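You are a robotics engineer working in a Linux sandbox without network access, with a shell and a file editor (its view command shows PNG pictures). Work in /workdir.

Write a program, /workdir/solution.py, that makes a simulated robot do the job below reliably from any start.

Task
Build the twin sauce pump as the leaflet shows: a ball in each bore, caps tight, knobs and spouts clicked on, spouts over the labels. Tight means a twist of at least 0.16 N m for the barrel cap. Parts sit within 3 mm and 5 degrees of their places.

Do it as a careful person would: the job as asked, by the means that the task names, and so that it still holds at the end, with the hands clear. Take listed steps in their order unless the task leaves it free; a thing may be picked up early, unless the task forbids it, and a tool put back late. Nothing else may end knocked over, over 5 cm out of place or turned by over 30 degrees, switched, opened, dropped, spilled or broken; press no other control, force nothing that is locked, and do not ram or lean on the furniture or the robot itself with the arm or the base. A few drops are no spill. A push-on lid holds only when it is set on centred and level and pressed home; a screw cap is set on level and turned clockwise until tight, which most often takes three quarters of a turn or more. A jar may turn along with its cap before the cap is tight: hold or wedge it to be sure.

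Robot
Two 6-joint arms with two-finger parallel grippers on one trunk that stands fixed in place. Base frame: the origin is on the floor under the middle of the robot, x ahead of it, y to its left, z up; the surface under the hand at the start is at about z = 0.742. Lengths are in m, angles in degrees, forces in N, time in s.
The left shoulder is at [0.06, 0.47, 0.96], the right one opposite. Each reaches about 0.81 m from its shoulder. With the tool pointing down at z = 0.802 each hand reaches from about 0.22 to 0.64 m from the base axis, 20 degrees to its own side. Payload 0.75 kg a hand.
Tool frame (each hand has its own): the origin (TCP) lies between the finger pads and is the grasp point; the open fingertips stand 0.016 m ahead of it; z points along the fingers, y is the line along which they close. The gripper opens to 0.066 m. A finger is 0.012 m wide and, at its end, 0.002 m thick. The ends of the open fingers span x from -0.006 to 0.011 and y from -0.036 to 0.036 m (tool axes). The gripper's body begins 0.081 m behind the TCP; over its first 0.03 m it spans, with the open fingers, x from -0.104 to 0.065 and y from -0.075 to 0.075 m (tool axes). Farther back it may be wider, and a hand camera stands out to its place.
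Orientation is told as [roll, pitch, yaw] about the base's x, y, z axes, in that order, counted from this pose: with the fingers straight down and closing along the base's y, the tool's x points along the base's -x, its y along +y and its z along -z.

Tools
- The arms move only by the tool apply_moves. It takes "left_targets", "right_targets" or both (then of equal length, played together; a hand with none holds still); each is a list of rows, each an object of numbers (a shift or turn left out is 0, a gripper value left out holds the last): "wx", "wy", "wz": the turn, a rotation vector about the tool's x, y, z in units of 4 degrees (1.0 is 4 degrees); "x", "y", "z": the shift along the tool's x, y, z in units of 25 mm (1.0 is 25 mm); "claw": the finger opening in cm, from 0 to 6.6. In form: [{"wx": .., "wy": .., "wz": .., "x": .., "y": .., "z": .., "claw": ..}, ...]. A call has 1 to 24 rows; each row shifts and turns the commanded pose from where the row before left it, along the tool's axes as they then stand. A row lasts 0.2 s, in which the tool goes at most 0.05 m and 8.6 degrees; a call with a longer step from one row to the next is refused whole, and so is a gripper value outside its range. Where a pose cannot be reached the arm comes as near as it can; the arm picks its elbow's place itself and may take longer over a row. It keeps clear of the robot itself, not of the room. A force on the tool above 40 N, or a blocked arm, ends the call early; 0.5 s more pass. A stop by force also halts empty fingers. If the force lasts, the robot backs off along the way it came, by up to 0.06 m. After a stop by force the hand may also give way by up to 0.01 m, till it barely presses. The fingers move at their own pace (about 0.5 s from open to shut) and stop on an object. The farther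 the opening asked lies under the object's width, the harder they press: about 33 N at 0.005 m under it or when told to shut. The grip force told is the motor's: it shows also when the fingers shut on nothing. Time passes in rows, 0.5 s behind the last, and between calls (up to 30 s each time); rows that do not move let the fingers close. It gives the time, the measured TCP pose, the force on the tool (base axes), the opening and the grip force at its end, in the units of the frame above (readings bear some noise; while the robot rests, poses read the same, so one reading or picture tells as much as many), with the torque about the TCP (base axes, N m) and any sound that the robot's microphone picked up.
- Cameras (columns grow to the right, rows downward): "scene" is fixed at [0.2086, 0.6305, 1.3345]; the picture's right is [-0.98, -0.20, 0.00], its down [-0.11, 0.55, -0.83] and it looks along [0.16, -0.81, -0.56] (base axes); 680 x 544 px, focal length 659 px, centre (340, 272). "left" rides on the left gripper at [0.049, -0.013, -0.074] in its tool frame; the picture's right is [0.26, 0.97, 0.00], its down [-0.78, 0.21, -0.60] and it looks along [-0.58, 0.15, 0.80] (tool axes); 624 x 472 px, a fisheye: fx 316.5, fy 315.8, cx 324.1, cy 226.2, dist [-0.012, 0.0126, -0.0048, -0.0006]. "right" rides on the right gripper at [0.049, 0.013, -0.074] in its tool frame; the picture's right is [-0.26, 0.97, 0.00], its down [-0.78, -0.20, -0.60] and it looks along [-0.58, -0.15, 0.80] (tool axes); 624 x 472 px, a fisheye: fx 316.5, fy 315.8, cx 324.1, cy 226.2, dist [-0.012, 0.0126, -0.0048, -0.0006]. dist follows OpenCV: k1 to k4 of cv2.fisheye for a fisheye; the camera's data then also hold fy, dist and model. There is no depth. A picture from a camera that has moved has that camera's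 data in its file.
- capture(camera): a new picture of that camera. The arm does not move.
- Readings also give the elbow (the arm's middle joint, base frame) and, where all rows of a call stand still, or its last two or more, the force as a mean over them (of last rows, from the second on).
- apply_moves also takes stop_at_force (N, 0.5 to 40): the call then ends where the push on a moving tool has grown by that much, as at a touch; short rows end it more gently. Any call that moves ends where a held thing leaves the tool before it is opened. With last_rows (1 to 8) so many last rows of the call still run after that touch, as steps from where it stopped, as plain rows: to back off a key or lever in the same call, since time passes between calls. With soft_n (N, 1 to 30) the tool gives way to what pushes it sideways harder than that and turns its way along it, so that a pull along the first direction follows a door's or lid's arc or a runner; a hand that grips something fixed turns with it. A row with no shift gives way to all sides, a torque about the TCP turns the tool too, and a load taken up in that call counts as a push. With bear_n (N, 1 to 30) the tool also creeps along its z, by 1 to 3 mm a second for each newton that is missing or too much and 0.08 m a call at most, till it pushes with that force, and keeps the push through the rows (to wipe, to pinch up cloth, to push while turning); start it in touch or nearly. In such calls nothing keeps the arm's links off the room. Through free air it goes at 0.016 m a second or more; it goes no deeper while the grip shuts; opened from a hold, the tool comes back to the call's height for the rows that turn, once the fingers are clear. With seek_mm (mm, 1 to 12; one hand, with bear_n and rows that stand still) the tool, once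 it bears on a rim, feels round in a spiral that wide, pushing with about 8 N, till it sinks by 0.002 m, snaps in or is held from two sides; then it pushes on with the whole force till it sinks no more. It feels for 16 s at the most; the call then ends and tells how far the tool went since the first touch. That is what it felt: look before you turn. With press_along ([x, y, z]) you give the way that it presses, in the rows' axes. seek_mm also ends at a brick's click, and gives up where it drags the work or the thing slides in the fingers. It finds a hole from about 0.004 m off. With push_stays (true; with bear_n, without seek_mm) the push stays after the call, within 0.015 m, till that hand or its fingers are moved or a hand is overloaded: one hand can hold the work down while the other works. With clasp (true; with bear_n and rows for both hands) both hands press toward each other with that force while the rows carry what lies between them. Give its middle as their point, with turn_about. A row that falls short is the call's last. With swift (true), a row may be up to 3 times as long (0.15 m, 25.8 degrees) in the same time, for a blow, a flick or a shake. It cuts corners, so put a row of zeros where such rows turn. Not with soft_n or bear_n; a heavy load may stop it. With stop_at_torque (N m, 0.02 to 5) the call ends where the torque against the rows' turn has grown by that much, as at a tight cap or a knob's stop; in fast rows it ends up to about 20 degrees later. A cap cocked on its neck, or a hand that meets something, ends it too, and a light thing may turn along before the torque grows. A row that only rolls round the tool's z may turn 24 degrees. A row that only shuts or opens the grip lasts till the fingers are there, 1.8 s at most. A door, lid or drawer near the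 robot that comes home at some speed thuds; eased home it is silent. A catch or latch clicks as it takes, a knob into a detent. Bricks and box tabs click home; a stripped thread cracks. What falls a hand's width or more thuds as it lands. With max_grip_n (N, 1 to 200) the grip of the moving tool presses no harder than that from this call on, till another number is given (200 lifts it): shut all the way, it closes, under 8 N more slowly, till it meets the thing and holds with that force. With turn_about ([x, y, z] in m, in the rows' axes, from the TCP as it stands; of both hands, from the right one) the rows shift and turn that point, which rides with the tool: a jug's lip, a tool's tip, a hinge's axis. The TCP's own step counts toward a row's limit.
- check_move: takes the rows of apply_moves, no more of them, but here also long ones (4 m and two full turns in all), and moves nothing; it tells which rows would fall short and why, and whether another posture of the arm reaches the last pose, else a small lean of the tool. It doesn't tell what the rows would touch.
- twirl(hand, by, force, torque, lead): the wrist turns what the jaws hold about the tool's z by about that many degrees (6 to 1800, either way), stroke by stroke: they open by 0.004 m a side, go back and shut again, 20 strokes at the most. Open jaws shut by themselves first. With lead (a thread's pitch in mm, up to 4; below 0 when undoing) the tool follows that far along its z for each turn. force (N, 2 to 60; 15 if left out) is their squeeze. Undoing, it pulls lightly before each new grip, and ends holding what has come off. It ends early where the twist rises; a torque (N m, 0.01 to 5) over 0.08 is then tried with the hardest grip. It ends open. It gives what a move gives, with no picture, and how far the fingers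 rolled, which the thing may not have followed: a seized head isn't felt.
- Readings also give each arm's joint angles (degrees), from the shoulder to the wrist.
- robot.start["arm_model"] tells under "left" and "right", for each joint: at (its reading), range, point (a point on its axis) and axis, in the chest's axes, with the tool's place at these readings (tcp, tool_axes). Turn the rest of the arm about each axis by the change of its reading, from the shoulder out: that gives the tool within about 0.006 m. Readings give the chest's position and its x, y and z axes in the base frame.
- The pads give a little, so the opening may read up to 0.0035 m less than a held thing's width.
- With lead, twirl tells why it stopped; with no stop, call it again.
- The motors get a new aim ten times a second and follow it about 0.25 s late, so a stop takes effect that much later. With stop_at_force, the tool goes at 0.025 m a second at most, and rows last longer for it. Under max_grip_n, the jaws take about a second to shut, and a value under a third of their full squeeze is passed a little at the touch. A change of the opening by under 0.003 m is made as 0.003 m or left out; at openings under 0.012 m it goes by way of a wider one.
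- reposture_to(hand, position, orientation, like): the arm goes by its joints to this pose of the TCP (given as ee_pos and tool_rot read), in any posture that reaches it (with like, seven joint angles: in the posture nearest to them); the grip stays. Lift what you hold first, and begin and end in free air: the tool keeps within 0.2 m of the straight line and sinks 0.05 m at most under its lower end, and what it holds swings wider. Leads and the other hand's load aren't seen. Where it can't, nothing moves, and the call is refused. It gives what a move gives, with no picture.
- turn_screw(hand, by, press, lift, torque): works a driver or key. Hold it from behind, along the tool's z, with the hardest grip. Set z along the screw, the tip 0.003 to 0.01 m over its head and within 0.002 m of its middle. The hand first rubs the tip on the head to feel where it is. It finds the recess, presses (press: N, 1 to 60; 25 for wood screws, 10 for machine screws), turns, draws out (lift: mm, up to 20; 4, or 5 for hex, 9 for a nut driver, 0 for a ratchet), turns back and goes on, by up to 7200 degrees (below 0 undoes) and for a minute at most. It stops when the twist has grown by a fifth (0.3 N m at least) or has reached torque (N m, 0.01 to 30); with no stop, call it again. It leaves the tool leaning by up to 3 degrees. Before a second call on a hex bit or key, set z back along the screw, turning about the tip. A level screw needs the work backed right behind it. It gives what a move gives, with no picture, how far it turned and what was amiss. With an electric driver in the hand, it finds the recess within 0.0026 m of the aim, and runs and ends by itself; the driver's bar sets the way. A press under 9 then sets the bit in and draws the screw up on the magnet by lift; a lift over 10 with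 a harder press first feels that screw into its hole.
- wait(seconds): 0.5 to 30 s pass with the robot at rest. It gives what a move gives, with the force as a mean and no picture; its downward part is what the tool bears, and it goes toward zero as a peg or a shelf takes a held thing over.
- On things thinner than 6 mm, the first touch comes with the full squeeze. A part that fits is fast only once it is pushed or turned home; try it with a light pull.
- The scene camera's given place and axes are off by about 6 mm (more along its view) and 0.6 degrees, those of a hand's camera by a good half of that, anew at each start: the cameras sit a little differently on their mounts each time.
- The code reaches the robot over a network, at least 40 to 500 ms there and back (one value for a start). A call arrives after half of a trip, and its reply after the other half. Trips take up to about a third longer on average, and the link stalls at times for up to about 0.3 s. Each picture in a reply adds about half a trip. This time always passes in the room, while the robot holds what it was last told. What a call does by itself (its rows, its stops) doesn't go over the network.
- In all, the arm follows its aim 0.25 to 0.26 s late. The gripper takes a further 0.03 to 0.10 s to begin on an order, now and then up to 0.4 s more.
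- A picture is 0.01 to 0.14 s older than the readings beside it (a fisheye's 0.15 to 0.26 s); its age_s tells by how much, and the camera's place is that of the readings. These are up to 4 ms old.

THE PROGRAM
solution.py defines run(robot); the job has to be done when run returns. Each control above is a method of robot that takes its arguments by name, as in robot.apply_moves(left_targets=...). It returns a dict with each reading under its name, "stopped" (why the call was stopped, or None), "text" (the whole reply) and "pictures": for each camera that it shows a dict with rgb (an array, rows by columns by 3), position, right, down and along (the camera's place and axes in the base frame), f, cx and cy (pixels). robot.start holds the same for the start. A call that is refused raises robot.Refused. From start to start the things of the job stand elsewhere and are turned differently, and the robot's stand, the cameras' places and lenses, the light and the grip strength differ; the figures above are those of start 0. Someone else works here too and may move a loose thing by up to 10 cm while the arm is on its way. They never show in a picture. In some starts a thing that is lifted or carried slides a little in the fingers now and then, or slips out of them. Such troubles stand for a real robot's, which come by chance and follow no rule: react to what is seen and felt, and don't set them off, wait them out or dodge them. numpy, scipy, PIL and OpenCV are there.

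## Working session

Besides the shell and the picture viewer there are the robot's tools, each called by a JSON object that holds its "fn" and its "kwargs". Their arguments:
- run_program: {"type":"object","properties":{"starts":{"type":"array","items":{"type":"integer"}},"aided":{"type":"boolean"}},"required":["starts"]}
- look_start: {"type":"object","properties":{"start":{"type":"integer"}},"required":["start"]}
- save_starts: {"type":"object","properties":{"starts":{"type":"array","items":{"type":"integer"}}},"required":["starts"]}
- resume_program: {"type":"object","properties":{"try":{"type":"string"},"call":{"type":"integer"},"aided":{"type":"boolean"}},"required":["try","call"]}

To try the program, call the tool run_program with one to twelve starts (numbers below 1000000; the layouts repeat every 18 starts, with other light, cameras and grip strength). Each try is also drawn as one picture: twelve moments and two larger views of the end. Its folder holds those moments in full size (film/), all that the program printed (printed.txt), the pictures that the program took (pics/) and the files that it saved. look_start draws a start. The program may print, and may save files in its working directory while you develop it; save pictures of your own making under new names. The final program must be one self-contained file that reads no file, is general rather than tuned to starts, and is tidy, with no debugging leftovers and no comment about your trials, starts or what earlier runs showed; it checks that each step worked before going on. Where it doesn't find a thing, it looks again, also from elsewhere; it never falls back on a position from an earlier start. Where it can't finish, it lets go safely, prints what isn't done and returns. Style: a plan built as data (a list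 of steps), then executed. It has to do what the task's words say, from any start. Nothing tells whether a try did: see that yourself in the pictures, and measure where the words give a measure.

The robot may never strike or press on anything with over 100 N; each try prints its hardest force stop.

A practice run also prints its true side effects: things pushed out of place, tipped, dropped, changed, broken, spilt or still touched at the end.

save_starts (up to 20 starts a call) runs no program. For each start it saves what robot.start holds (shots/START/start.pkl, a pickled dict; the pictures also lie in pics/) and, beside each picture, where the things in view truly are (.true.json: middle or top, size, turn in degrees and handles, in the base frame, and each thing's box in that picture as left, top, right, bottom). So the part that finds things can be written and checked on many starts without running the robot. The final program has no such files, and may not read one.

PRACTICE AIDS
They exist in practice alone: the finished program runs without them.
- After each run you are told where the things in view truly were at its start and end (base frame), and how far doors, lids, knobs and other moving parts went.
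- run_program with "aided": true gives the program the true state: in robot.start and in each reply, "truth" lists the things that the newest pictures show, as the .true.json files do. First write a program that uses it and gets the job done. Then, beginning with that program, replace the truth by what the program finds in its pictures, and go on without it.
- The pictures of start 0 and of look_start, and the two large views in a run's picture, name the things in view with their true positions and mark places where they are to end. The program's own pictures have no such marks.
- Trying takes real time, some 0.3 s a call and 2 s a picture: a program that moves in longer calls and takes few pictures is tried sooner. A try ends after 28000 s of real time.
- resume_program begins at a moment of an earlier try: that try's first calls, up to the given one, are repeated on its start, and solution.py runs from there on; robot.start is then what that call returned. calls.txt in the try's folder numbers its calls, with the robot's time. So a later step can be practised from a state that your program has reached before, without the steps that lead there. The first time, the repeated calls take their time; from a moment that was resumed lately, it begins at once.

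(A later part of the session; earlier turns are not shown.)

View /workdir/tmp/sheet_scene_0.png

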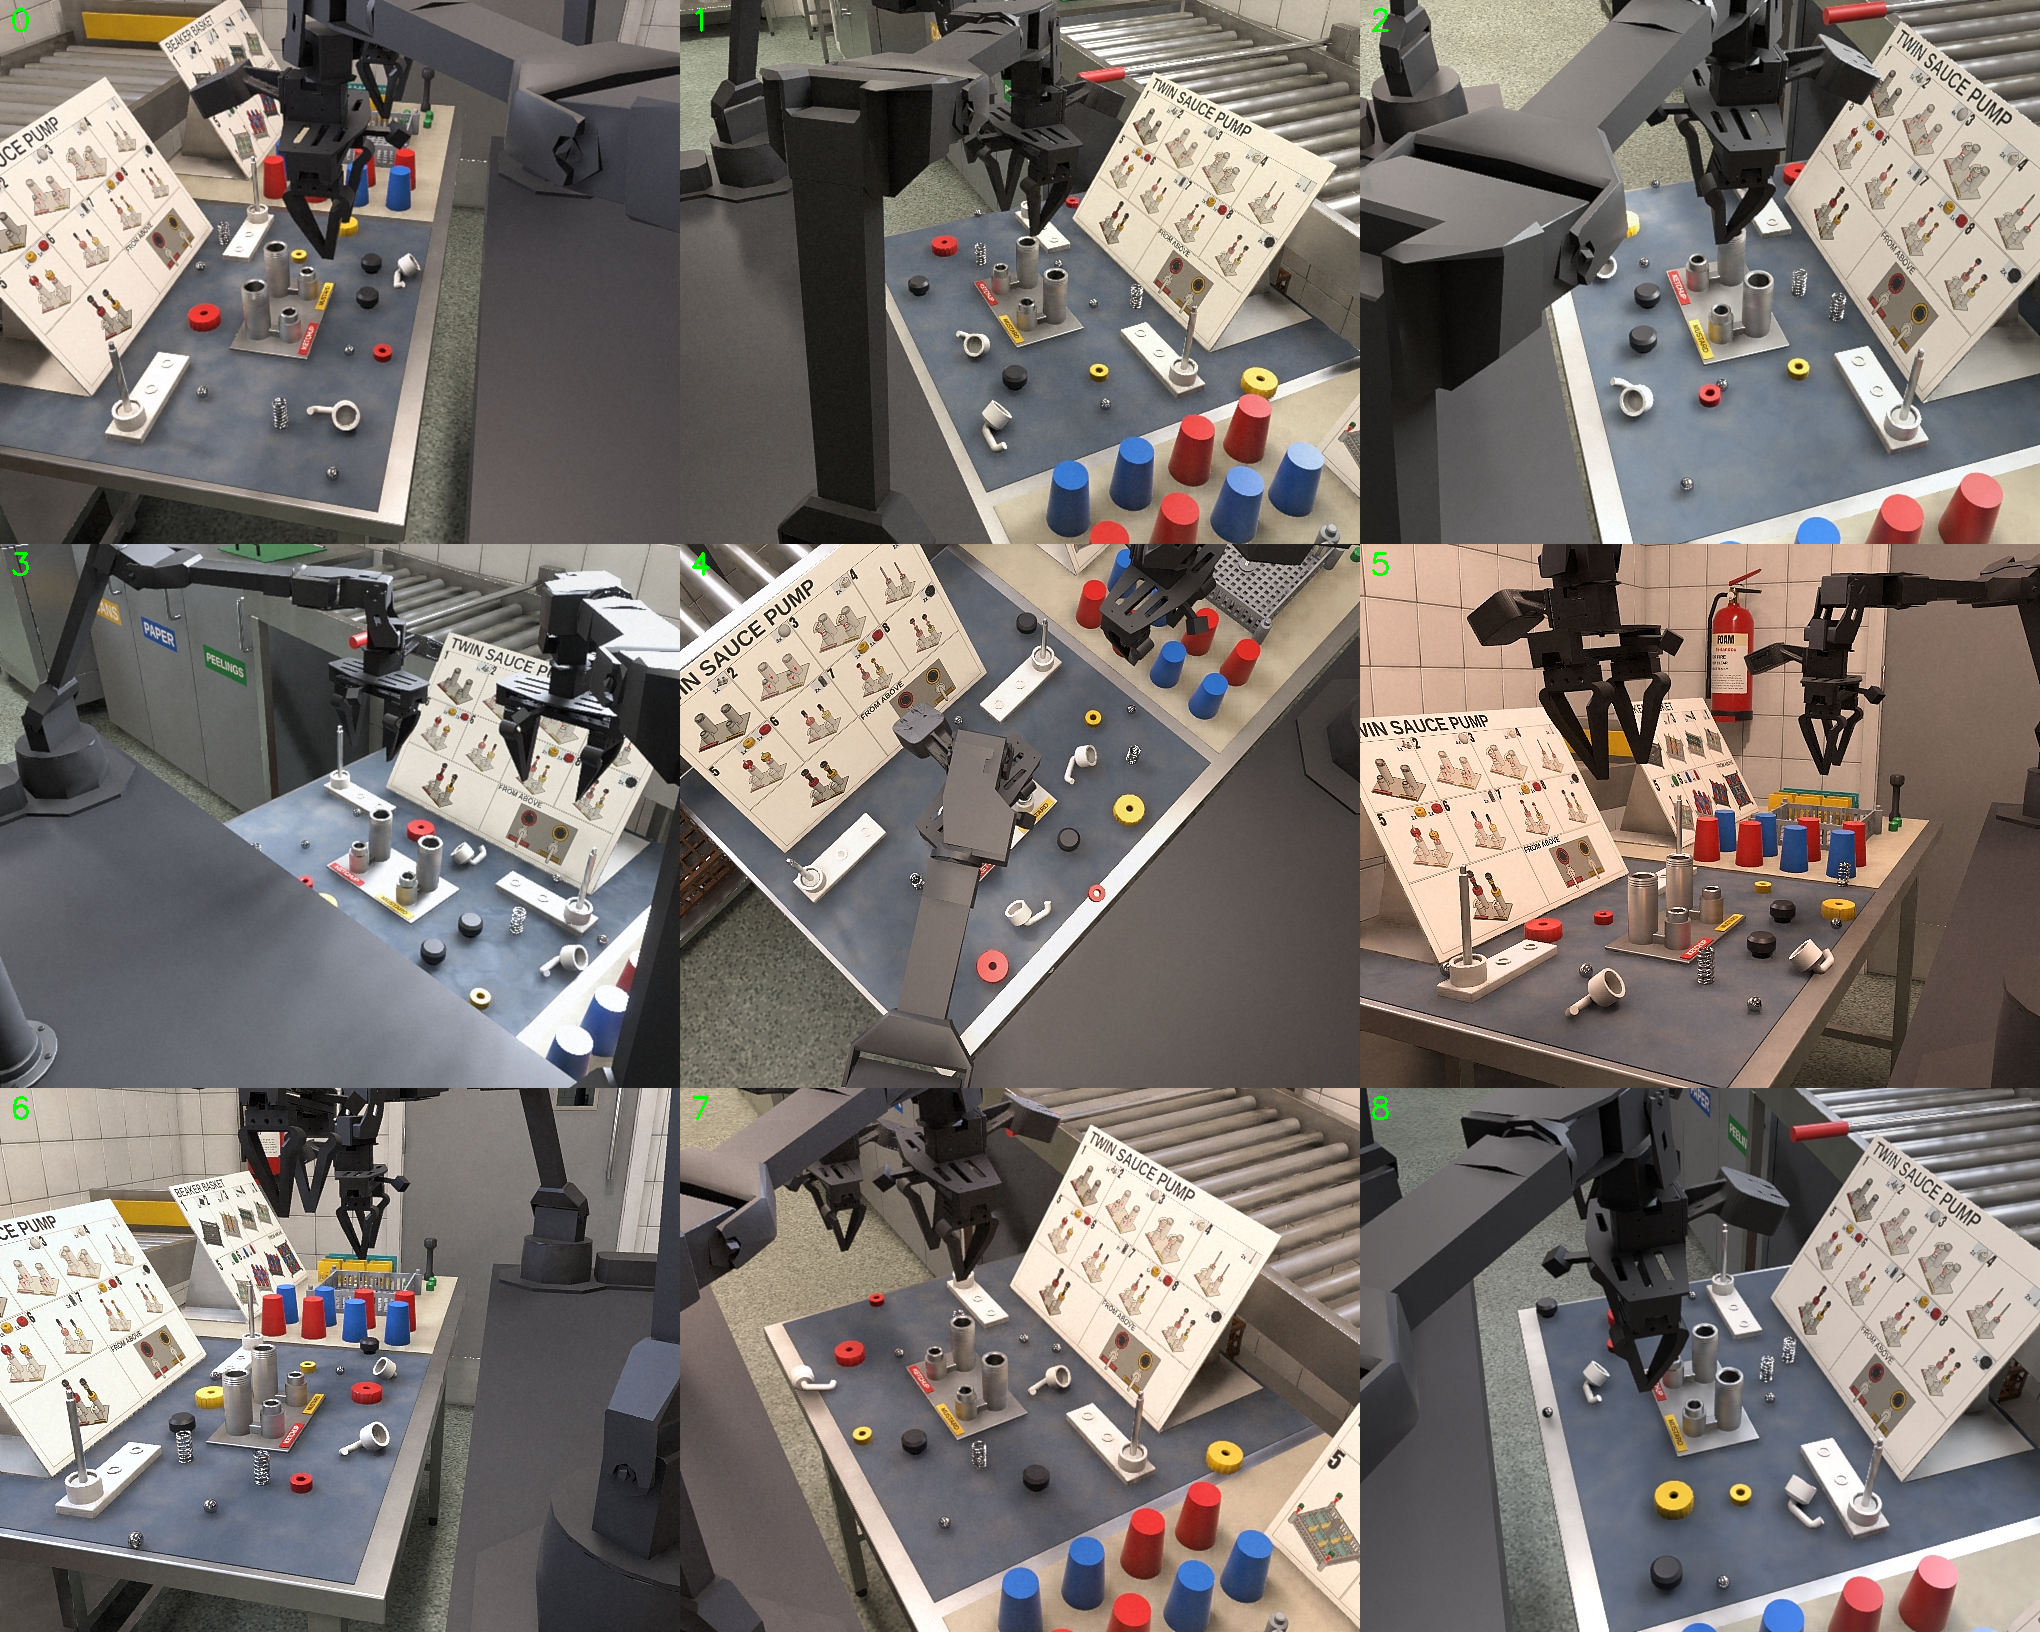

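View /workdir/tmp/sheet_scene_1.png

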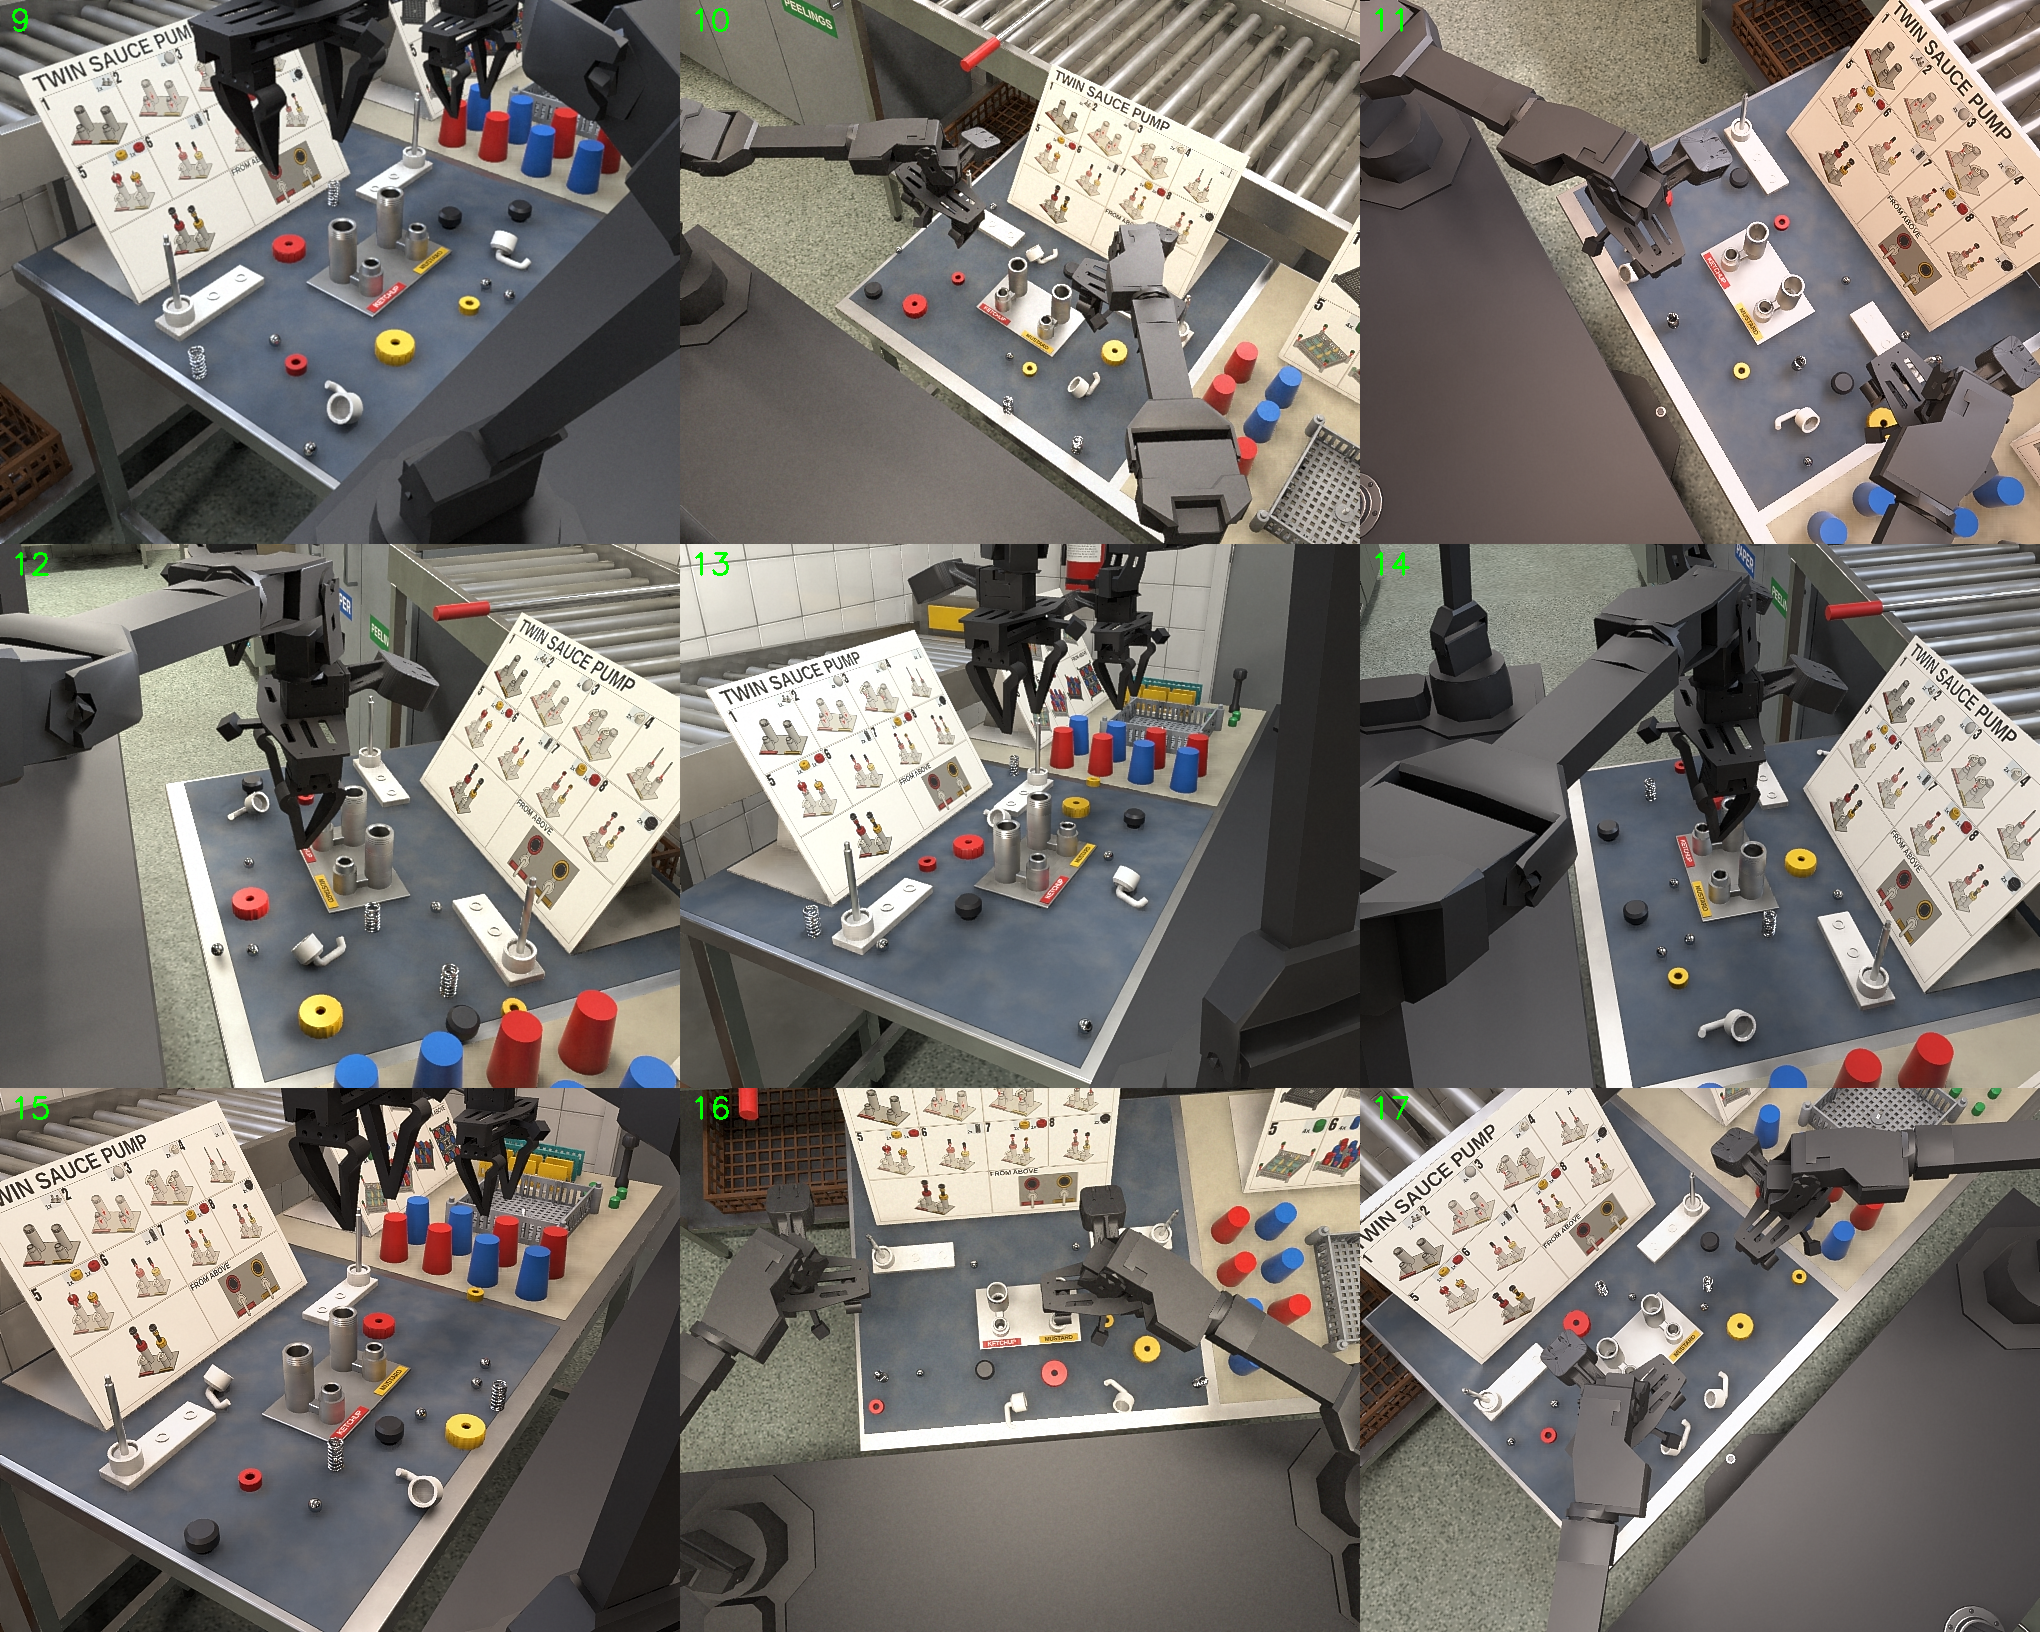

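```bash
cd /workdir; python3 -c "
import json
for s in range(18):
    th={}
    for c in ['scene','left','right']:
        for t in json.load(open(f'shots/{s}/pics/000_{c}.true.json'))['things']:
            th[(t['name'],tuple(t['centre']))]=t
    print('==',s,len(th))
    by={}
    for k,t in sorted(th.items()):
        by.setdefault(t['name'],[]).append('(%.3f,%.3f%s)'%(t['centre'][0],t['centre'][1],(' z%.3f y%d t%d'%(t['centre'][2],t['yaw'],t['tilt']) if t['name'] in('spout',) or t['tilt'] or t['name'] not in ('valve ball','plunger','return spring','portion collar','barrel cap','plunger knob') else '')))
    print('; '.join(k.split()[-1]+' '+' '.join(v) for k,v in by.items()))
"
```

```text
== 0 16
cap (0.415,-0.348) (0.561,-0.053); plunger (0.570,-0.335) (0.570,0.155); knob (0.338,-0.140) (0.348,-0.232); collar (0.298,-0.031) (0.470,-0.239); spring (0.398,0.113) (0.609,-0.267); spout (0.293,-0.215 z0.754 y5 t129) (0.339,0.094 z0.754 y-85 t129); ball (0.321,0.178) (0.343,-0.026) (0.508,0.088) (0.617,-0.178)
== 1 16
cap (0.337,0.221) (0.611,-0.283); plunger (0.520,-0.235) (0.520,0.255); knob (0.258,0.115) (0.314,-0.144); collar (0.426,-0.176) (0.620,0.273); spring (0.381,0.155) (0.558,-0.059); spout (0.257,-0.217 z0.754 y180 t129) (0.289,-0.048 z0.754 y28 t129); ball (0.404,-0.232) (0.433,0.308) (0.495,-0.036) (0.495,0.086)
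== 2 16
cap (0.312,0.267) (0.605,0.315); plunger (0.520,-0.185) (0.520,0.305); knob (0.285,0.024) (0.308,0.099); collar (0.338,-0.078) (0.449,-0.070); spring (0.503,0.061) (0.531,0.004); spout (0.248,0.176 z0.754 y90 t129) (0.252,-0.053 z0.754 y36 t129); ball (0.281,-0.184) (0.321,0.172) (0.356,-0.069) (0.383,0.358)
== 3 16
cap (0.223,0.028) (0.471,0.057); plunger (0.470,-0.235) (0.470,0.255); knob (0.270,-0.142) (0.346,-0.144); collar (0.242,0.088) (0.257,-0.229); spring (0.222,0.183) (0.398,-0.186); spout (0.377,-0.267 z0.754 y84 t129) (0.479,-0.043 z0.754 y-85 t129); ball (0.306,0.162) (0.433,0.171) (0.461,-0.281) (0.530,-0.168 z0.749 y-169 t101)
== 4 16
cap (0.246,0.116) (0.257,-0.191); plunger (0.520,-0.285) (0.520,0.205); knob (0.292,-0.093) (0.586,-0.318); collar (0.209,-0.062 z0.747 y149 t6) (0.397,-0.268); spring (0.309,-0.259) (0.408,0.104); spout (0.260,0.023 z0.754 y165 t129) (0.360,-0.191 z0.754 y24 t129); ball (0.298,0.164) (0.363,-0.321) (0.449,-0.160) (0.548,-0.121)
== 5 16
cap (0.338,-0.101) (0.647,0.142); plunger (0.620,-0.185) (0.620,0.305); knob (0.385,0.081) (0.400,-0.047); collar (0.469,-0.164) (0.610,0.063); spring (0.368,-0.251 z0.759 y170 t7) (0.413,0.178); spout (0.317,0.088 z0.753 y175 t135) (0.486,0.287 z0.754 y-1 t129); ball (0.328,-0.046) (0.342,0.221) (0.533,0.223) (0.668,0.284)
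== 6 16
cap (0.337,-0.042) (0.553,0.026); plunger (0.570,-0.185) (0.570,0.305); knob (0.373,-0.238) (0.548,0.126); collar (0.358,0.218) (0.453,-0.129); spring (0.405,0.216) (0.512,0.191); spout (0.311,0.122 z0.754 y-32 t129) (0.325,-0.138 z0.754 y-158 t129); ball (0.398,-0.124) (0.436,0.286) (0.482,0.356) (0.584,-0.055)
== 7 16
cap (0.332,0.067) (0.685,-0.384); plunger (0.570,-0.335) (0.570,0.155); knob (0.341,-0.163) (0.449,-0.298); collar (0.287,-0.111) (0.423,0.190); spring (0.403,-0.231) (0.510,0.049); spout (0.263,0.026 z0.752 y-6 t90) (0.557,-0.144 z0.754 y104 t129); ball (0.320,-0.301) (0.399,0.032) (0.585,-0.029) (0.617,-0.075)
== 8 16
cap (0.371,-0.047) (0.394,0.336); plunger (0.570,-0.135) (0.570,0.355); knob (0.283,0.388) (0.335,-0.144); collar (0.369,0.267) (0.448,-0.062); spring (0.559,0.134) (0.607,0.164); spout (0.320,0.178 z0.754 y-176 t129) (0.513,-0.102 z0.754 y-161 t129); ball (0.250,0.150) (0.390,-0.168) (0.518,0.360) (0.546,0.086)
== 9 16
cap (0.290,0.230) (0.520,0.162); plunger (0.520,-0.135) (0.520,0.355); knob (0.317,-0.115) (0.386,-0.035); collar (0.264,0.109) (0.361,0.322); spring (0.440,0.397) (0.555,0.023); spout (0.276,-0.017 z0.754 y89 t129) (0.284,0.334 z0.754 y-105 t129); ball (0.235,0.060) (0.268,0.403) (0.270,0.058) (0.407,0.308)
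== 10 16
cap (0.325,0.190) (0.469,-0.165); plunger (0.570,-0.235) (0.570,0.255); knob (0.301,0.274) (0.570,0.001); collar (0.350,-0.063) (0.425,0.169); spring (0.266,-0.081) (0.279,-0.216); spout (0.384,-0.162 z0.754 y-87 t129) (0.570,0.071 z0.754 y-111 t129); ball (0.348,-0.019) (0.406,0.309) (0.514,-0.277) (0.612,0.232)
== 11 16
cap (0.385,0.221) (0.494,-0.278); plunger (0.570,-0.235) (0.570,0.255); knob (0.474,-0.197) (0.521,0.181); collar (0.352,-0.101) (0.541,0.077); spring (0.299,0.020) (0.433,-0.138); spout (0.287,0.140 z0.754 y-11 t129) (0.381,-0.207 z0.754 y84 t129); ball (0.366,-0.267) (0.576,-0.062) (0.606,-0.185) (0.627,-0.242)
== 12 16
cap (0.305,0.065) (0.338,-0.136); plunger (0.570,-0.135) (0.570,0.355); knob (0.368,0.343) (0.472,-0.194 z0.754 y-154 t9); collar (0.440,0.290) (0.534,-0.191 z0.748 y-62 t9); spring (0.439,-0.018) (0.482,-0.141); spout (0.343,0.278 z0.754 y118 t129) (0.367,-0.045 z0.754 y-64 t129); ball (0.252,-0.001) (0.291,-0.017) (0.321,0.150) (0.525,-0.014)
== 13 16
cap (0.421,-0.128) (0.512,0.068); plunger (0.520,-0.185) (0.520,0.305); knob (0.320,-0.125) (0.430,0.204); collar (0.436,-0.246 z0.747 y-68 t6) (0.540,0.134); spring (0.576,0.321) (0.586,-0.221); spout (0.261,0.071 z0.754 y64 t129) (0.519,-0.028 z0.754 y-110 t129); ball (0.228,0.317) (0.319,-0.004) (0.413,-0.059) (0.483,0.308)
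== 14 16
cap (0.419,0.222) (0.513,0.044); plunger (0.520,-0.185) (0.520,0.305); knob (0.245,0.177) (0.259,0.000); collar (0.294,-0.113) (0.394,0.323); spring (0.326,0.258) (0.428,-0.065); spout (0.330,-0.197 z0.754 y96 t129) (0.666,0.288 z0.754 y59 t129); ball (0.281,-0.069) (0.321,-0.057) (0.322,0.048) (0.542,-0.028)
== 15 16
cap (0.280,0.104) (0.481,-0.044); plunger (0.570,-0.135) (0.570,0.355); knob (0.354,0.154) (0.431,0.391); collar (0.403,-0.201) (0.445,0.298); spring (0.270,0.032) (0.381,0.226); spout (0.286,0.214 z0.754 y-103 t129) (0.573,0.196 z0.754 y64 t129); ball (0.308,0.009) (0.316,-0.037) (0.340,0.101) (0.364,0.293)
== 16 16
cap (0.292,-0.026) (0.321,-0.191); plunger (0.520,-0.235) (0.520,0.255); knob (0.307,0.093) (0.412,-0.246); collar (0.261,0.284) (0.378,-0.126); spring (0.255,-0.274) (0.311,0.271); spout (0.231,0.047 z0.753 y154 t100) (0.247,-0.133 z0.754 y-45 t129); ball (0.312,0.206) (0.452,-0.157) (0.499,0.098) (0.516,-0.086)
== 17 16
cap (0.357,-0.130) (0.566,0.061); plunger (0.570,-0.235) (0.570,0.255); knob (0.392,0.177) (0.501,-0.207); collar (0.343,-0.269) (0.461,0.228); spring (0.449,-0.146) (0.577,-0.013); spout (0.302,0.081 z0.754 y-153 t129) (0.307,-0.024 z0.754 y-139 t129); ball (0.427,-0.114 z0.749 y-102 t174) (0.492,0.184) (0.499,0.278) (0.531,-0.040)
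```

```bash
cd /workdir; cat > solution.py <<'EOF'
import numpy as np, pickle
from scipy.spatial.transform import Rotation as Rot
R0=np.diag([-1.,1,-1])
def RR(rpy): return Rot.from_euler('xyz',rpy,degrees=True).as_matrix()@R0
def run(robot):
    st=robot.start
    print(st.get('truth'))
    print([m for m in dir(robot) if not m.startswith('_')])
    cur={h:(np.array(st[h+'_ee_pos']),RR(st[h+'_tool_rot'])) for h in('left','right')}
    def go(h,p,rpy,claw=None):
        p0,Ra=cur[h]; R1=RR(rpy); p=np.array(p)
        rv=Rot.from_matrix(Ra.T@R1).as_rotvec()
        n=int(max(np.linalg.norm(p-p0)/0.03,np.degrees(np.linalg.norm(rv))/7))+1
        rows=[];R=Ra
        for i in range(n):
            d=R.T@(p-p0)/n/0.025; w=np.degrees(rv)/n/4
            rows.append(dict(x=d[0],y=d[1],z=d[2],wx=w[0],wy=w[1],wz=w[2]))
            if claw is not None: rows[-1]['claw']=claw
            R=R@Rot.from_rotvec(rv/n).as_matrix()
        r=robot.apply_moves(**{h+'_targets':rows})
        cur[h]=(p,R1)
        print('GO',h,p,rpy); print(r['text']); print(list(r['pictures']))
        return r
    go('left',[0.35,0.3,1.0],[0,0,0])
    go('right',[0.52,-0.08,1.0],[0,-20,0])
    r=robot.capture(camera='right'); print(r['text'], r.keys())
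    go('right',[0.60,-0.04,0.96],[0,-20,0])
    robot.capture(camera='right')
    go('right',[0.60,-0.16,0.96],[0,-20,0])
    robot.capture(camera='right')
    go('right',[0.60,-0.12,0.86],[0,-20,0])
    robot.capture(camera='right')
    go('right',[0.42,-0.09,0.90],[0,0,0])
    robot.capture(camera='right')
    go('right',[0.42,-0.09,0.85],[0,0,0],0)
    robot.wait(seconds=1)
    robot.capture(camera='right')
    go('right',[0.42,-0.09,0.85],[0,0,0],6.6)
    go('right',[0.30,-0.2,0.80],[0,0,0])
    r=robot.capture(camera='right')
    print(r.get('truth'))
    go('right',[0.30,-0.3,1.0],[0,0,0])
    robot.capture(camera='scene')
EOF
```

```text
(no output)
```

{"fn": "run_program", "kwargs": {"starts": [0], "aided": true}}

```text
start 0: the program ran to its end; ended at 20 s after 19 calls; force stops 0; side effects: none; picture: runs/003_start0/film.png
truly, at the start (base frame, m): valve ball middle [0.321, 0.178, 0.749], turned -19.0 degrees; valve ball middle [0.617, -0.178, 0.749], turned 89.0 degrees; plunger middle [0.57, 0.155, 0.815], turned 90.0 degrees; return spring middle [0.398, 0.113, 0.76], turned 58.0 degrees; portion collar middle [0.298, -0.031, 0.748], turned 19.0 degrees; valve ball middle [0.508, 0.088, 0.749], turned 154.0 degrees; valve ball middle [0.343, -0.026, 0.749], turned 22.0 degrees; plunger middle [0.57, -0.335, 0.815], turned 90.0 degrees; return spring middle [0.609, -0.267, 0.76], turned 130.0 degrees; portion collar middle [0.47, -0.239, 0.748], turned 120.0 degrees; barrel cap middle [0.561, -0.053, 0.75], turned 80.0 degrees; plunger knob middle [0.338, -0.14, 0.754], turned -64.0 degrees; spout middle [0.339, 0.094, 0.754], turned -85.0 degrees; barrel cap middle [0.415, -0.348, 0.75], turned -5.0 degrees; plunger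 knob middle [0.348, -0.232, 0.754], turned 13.0 degrees; spout middle [0.293, -0.215, 0.754], turned 5.0 degrees
truly, at the end (base frame, m): valve ball middle [0.321, 0.178, 0.749], turned -19.0 degrees; valve ball middle [0.617, -0.178, 0.749], turned 89.0 degrees; plunger middle [0.57, 0.155, 0.815], turned 90.0 degrees; return spring middle [0.398, 0.113, 0.76], turned 58.0 degrees; portion collar middle [0.298, -0.031, 0.748], turned 19.0 degrees; valve ball middle [0.508, 0.088, 0.749], turned 154.0 degrees; valve ball middle [0.343, -0.026, 0.749], turned 22.0 degrees; plunger middle [0.57, -0.335, 0.815], turned 90.0 degrees; return spring middle [0.609, -0.267, 0.76], turned 130.0 degrees; portion collar middle [0.47, -0.239, 0.748], turned 120.0 degrees; barrel cap middle [0.561, -0.053, 0.75], turned 80.0 degrees; plunger knob middle [0.338, -0.14, 0.754], turned -64.0 degrees; spout middle [0.339, 0.094, 0.754], turned -85.0 degrees; barrel cap middle [0.415, -0.348, 0.75], turned -5.0 degrees; plunger knob middle [0.348, -0.232, 0.754], turned 13.0 degrees; spout middle [0.293, -0.215, 0.754], turned 5.0 degrees
llar', 'centre': [0.298, -0.031, 0.748], 'size': [0.025, 0.024, 0.012], 'yaw': 19.0, 'tilt': 0, 'foot_top_z': [0.742, 0.754]}, {'name': 'valve ball', 'centre': [0.508, 0.088, 0.749], 'size': [0.015, 0.015, 0.015], 'yaw': 154.0, 'tilt': 0, 'foot_top_z': [0.742, 0.757]}, {'name': 'valve ball', 'centre': [0.343, -0.026, 0.749], 'size': [0.015, 0.015, 0.015], 'yaw': 22.0, 'tilt': 0, 'foot_top_z': [0.742, 0.757]}, {'name': 'plunger', 'centre': [0.57, -0.335, 0.815], 'size': [0.025, 0.025, 0.122], 'yaw': 90.0, 'tilt': 0, 'foot_top_z': [0.754, 0.876]}, {'name': 'return spring', 'centre': [0.609, -0.267, 0.76], 'size': [0.018, 0.018, 0.036], 'yaw': 130.0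, 'tilt': 0, 'foot_top_z': [0.742, 0.778]}, {'name': 'portion collar', 'centre': [0.47, -0.239, 0.748], 'size': [0.025, 0.024, 0.012], 'yaw': 120.0, 'tilt': 0, 'foot_top_z': [0.742, 0.754]}, {'name': 'barrel cap', 'centre': [0.561, -0.053, 0.75], 'size': [0.046, 0.046, 0.017], 'yaw': 80.0, 'tilt': 0, 'foot_top_z': [0.742, 0.759]}, {'name': 'plunger knob', 'centre': [0.338, -0.14, 0.754], 'size': [0.034, 0.034, 0.025], 'yaw': -64.0, 'tilt': 0, 'foot_top_z': [0.742, 0.767]}, {'name': 'spout', 'centre': [0.339, 0.094, 0.754], 'size': [0.032, 0.062, 0.043], 'yaw': -85.0, 'tilt': 129, 'foot_top_z': [0.726, 0.783]}, {'name': 'barrel cap', 'centre': [0.415, -0.348, 0.75], 'size': [0.046, 0.046, 0.017], 'yaw': -5.0, 'tilt': 0, 'foot_top_z': [0.742, 0.759]}, {'name': 'plunger knob', 'centre': [0.348, -0.232, 0.754], 'size': [0.034, 0.034, 0.025], 'yaw': 13.0, 'tilt': 0, 'foot_top_z': [0.742, 0.767]}, {'name': 'spout', 'centre': [0.293, -0.215, 0.754], 'size': [0.032, 0.062, 0.043], 'yaw': 5.0, 'tilt': 129, 'foot_top_z': [0.726, 0.783]}]
GO right [ 0.3 -0.3  1. ] [0, 0, 0]
time_s: 19.3
left_ee_pos: [0.3492, 0.2989, 0.9988]
left_tool_rot: [0.1, 0.4, 0.1]
left_ft_force: [3.4, -2.2, -0.2]
left_wrist_torque: [0.01, 0.07, -0.02]
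left_grip_width: 0.066
left_grasp_force: 0.1
left_joint angles: [30.5, -2.9, 0.0, 105.2, 0.1, 78.1, 30.6]
left_elbow: [0.0981, 0.4468, 1.2632]
right_ee_pos: [0.2236, -0.3373, 1.0308]
right_tool_rot: [0.0, 0.2, 0.2]
right_ft_force: [-1.2, 2.2, -5.2]
right_wrist_torque: [0.04, -0.22, -0.02]
right_grip_width: 0.0658
right_grasp_force: 0.1
right_joint angles: [39.0, -27.9, 0.0, 122.2, 0.1, 85.9, 38.7]
right_elbow: [-0.0078, -0.5249, 1.2528]
right joints allow a turn about the tool's z of: [130.0, -210.0]
chest position: [0.0001, -0.0, 0.9598]
chest axes: [[1.0, 0.0, 0.0], [0.0, 1.0, 0.0], [0.0, 0.0, 1.0]]
[]
```

```bash
cd /workdir; ls runs/003_start0 runs/003_start0/pics; cat runs/003_start0/calls.txt | cut -c1-200; grep -v "^left\|^chest" runs/003_start0/printed.txt | cut -c1-400 | sed -n 2,200p
```

```text
runs/003_start0:
calls.txt
film
film.png
pics
printed.txt
solution.py

runs/003_start0/pics:
000_left.json
000_left.png
000_right.json
000_right.png
000_scene.json
000_scene.png
003_right.json
003_right.png
006_right.json
006_right.png
008_right.json
008_right.png
010_right.json
010_right.png
013_right.json
013_right.png
016_right.json
016_right.png
020_right.json
020_right.png
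022_scene.json
022_scene.png
1 1.8 s apply_moves
2 4.1 s apply_moves
3 4.2 s capture
4 5.1 s apply_moves
5 5.2 s capture
6 6.9 s apply_moves
7 7.0 s capture
8 8.5 s apply_moves
9 8.7 s capture
10 10.8 s apply_moves
11 10.9 s capture
12 12.0 s apply_moves
13 13.6 s wait
14 13.8 s capture
15 15.1 s apply_moves
16 16.9 s apply_moves
17 17.0 s capture
18 19.3 s apply_moves
19 19.4 s capture
['Refused', 'start']
GO left [0.35 0.3  1.  ] [0, 0, 0]
time_s: 1.8
right_ee_pos: [0.321, -0.1479, 1.0612]
right_tool_rot: [-0.6, 0.4, 0.3]
right_ft_force: [1.4, 0.7, 1.4]
right_wrist_torque: [0.0, 0.06, 0.01]
right_grip_width: 0.066
right_grasp_force: 0.1
right_joint angles: [51.0, 11.4, 0.0, 75.0, -0.1, 94.4, 50.7]
right_elbow: [0.134, -0.378, 1.242]
[]
GO right [ 0.52 -0.08  1.  ] [0, -20, 0]
time_s: 4.1
right_ee_pos: [0.5189, -0.0773, 1.0016]
right_tool_rot: [0.2, -19.7, 0.2]
right_ft_force: [-14.8, -14.7, -6.9]
right_wrist_torque: [0.23, -0.14, 0.09]
right_grip_width: 0.066
right_grasp_force: 0.1
right_joint angles: [45.0, 48.3, 0.0, 27.4, -13.6, 90.0, 43.1]
right_elbow: [0.2461, -0.284, 1.115]
right joints allow a turn about the tool's z of: [130.0, -210.0]
[]
taken dict_keys(['stopped', 'text', 'taken', 'truth', 'pictures'])
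GO right [ 0.6  -0.04  0.96] [0, -20, 0]
time_s: 5.1
right_ee_pos: [0.5262, -0.0734, 0.9971]
right_tool_rot: [0.1, -19.9, 0.1]
right_ft_force: [1.8, 2.7, 1.4]
right_wrist_torque: [-0.11, 0.17, -0.05]
right_grip_width: 0.066
right_grasp_force: 0.1
right_joint angles: [44.8, 54.2, 0.0, 16.8, -13.8, 94.5, 41.8]
right_elbow: [0.2569, -0.2741, 1.087]
right hand out of reach, approached as far as the arm can: row 1 (row 1: the arm is stretched; short by 0.018 m and 0.0 degrees)
right joints allow a turn about the tool's z of: [130.0, -210.0]
[]
GO right [ 0.6  -0.16  0.96] [0, -20, 0]
time_s: 6.9
right_ee_pos: [0.5262, -0.1977, 0.9835]
right_tool_rot: [-0.8, -18.5, -0.1]
right_ft_force: [12.2, 8.5, -0.3]
right_wrist_torque: [-0.2, 0.11, -0.09]
right_grip_width: 0.066
right_grasp_force: 0.1
right_joint angles: [34.3, 27.0, 0.0, 68.2, -11.7, 70.2, 37.1]
right_elbow: [0.2161, -0.3631, 1.2]
right joints allow a turn about the tool's z of: [130.0, -210.0]
[]
GO right [ 0.6  -0.12  0.86] [0, -20, 0]
time_s: 8.5
right_ee_pos: [0.5251, -0.1555, 0.9032]
right_tool_rot: [0.6, -20.0, -0.3]
right_ft_force: [0.8, -0.3, 3.8]
right_wrist_torque: [-0.13, 0.26, -0.07]
right_grip_width: 0.066
right_grasp_force: 0.1
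right_joint angles: [38.3, 34.1, 0.0, 72.3, -14.0, 58.2, 44.2]
right_elbow: [0.2308, -0.335, 1.175]
right joints allow a turn about the tool's z of: [130.0, -220.0]
[]
GO right [ 0.42 -0.09  0.9 ] [0, 0, 0]
time_s: 10.8
right_ee_pos: [0.3473, -0.1253, 0.9318]
right_tool_rot: [-0.4, 0.1, 0.2]
right_ft_force: [9.0, 10.4, -1.4]
right_wrist_torque: [0.15, -0.21, 0.04]
right_grip_width: 0.066
right_grasp_force: 0.1
right_joint angles: [50.3, 21.0, 0.0, 85.9, -0.1, 73.5, 50.0]
right_elbow: [0.164, -0.3451, 1.2189]
right joints allow a turn about the tool's z of: [120.0, -220.0]
[]
GO right [ 0.42 -0.09  0.85] [0, 0, 0]
time_s: 12.0
right_ee_pos: [0.3459, -0.1263, 0.8936]
right_tool_rot: [0.3, -0.4, 0.2]
right_ft_force: [1.3, 0.6, 4.2]
right_wrist_torque: [-0.27, 0.11, 0.06]
right_grip_width: 0.0
right_grasp_force: 25.8
right_joint angles: [50.3, 22.7, 0.0, 90.9, 0.0, 65.9, 50.1]
right_elbow: [0.1691, -0.3391, 1.2139]
right joints allow a turn about the tool's z of: [120.0, -220.0]
[]
GO right [ 0.42 -0.09  0.85] [0, 0, 0]
time_s: 15.1
right_ee_pos: [0.3456, -0.1265, 0.8919]
right_tool_rot: [0.4, -0.4, 0.2]
right_ft_force: [3.1, 2.7, 3.2]
right_mean force: [2.15, 2.25, 3.35]
right_wrist_torque: [-0.26, 0.12, 0.02]
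right_grip_width: 0.0658
right_grasp_force: 0.0
right_joint angles: [50.3, 22.8, 0.0, 91.2, 0.0, 65.5, 50.0]
right_elbow: [0.169, -0.338, 1.214]
right joints allow a turn about the tool's z of: [120.0, -220.0]
[]
GO right [ 0.3 -0.2  0.8] [0, 0, 0]
time_s: 16.9
right_ee_pos: [0.226, -0.2355, 0.8363]
right_tool_rot: [-0.1, 0.1, 0.1]
right_ft_force: [5.0, 6.0, -3.0]
right_wrist_torque: [-0.17, 0.19, -0.02]
right_grip_width: 0.0658
right_grasp_force: 0.1
right_joint angles: [54.7, 4.3, 0.0, 132.4, 0.0, 43.4, 54.5]
right_elbow: [0.1068, -0.4031, 1.2549]
right joints allow a turn about the tool's z of: [120.0, -230.0]
[]
[{'name': 'valve ball', 'centre': [0.321, 0.178, 0.749], 'size': [0.015, 0.015, 0.015], 'yaw': -19.0, 'tilt': 0, 'foot_top_z': [0.742, 0.757]}, {'name': 'valve ball', 'centre': [0.617, -0.178, 0.749], 'size': [0.015, 0.015, 0.015], 'yaw': 89.0, 'tilt': 0, 'foot_top_z': [0.742, 0.757]}, {'name': 'plunger', 'centre': [0.57, 0.155, 0.815], 'size': [0.025, 0.025, 0.122], 'yaw': 90.0, 'tilt': 0, 'foot_
GO right [ 0.3 -0.3  1. ] [0, 0, 0]
time_s: 19.3
right_ee_pos: [0.2236, -0.3373, 1.0308]
right_tool_rot: [0.0, 0.2, 0.2]
right_ft_force: [-1.2, 2.2, -5.2]
right_wrist_torque: [0.04, -0.22, -0.02]
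right_grip_width: 0.0658
right_grasp_force: 0.1
right_joint angles: [39.0, -27.9, 0.0, 122.2, 0.1, 85.9, 38.7]
right_elbow: [-0.0078, -0.5249, 1.2528]
right joints allow a turn about the tool's z of: [130.0, -210.0]
[]
```

```bash
cd /workdir; python3 -c "
import cv2,numpy as np
a=[cv2.imread(f'runs/003_start0/pics/{n}_right.png') for n in ['003','008','010','013','016','020']]
cv2.imwrite('tmp/a.png',np.vstack([np.hstack([x[::-1,::-1] for x in a[:3]]),np.hstack([x[::-1,::-1] for x in a[3:]])]))
b=cv2.imread('runs/003_start0/pics/003_right.png')[::-1,::-1]
cv2.imwrite('tmp/b.png',cv2.resize(b[60:330,130:560],None,fx=3.5,fy=3.5,interpolation=cv2.INTER_CUBIC))
"
```

```text
(no output)
```

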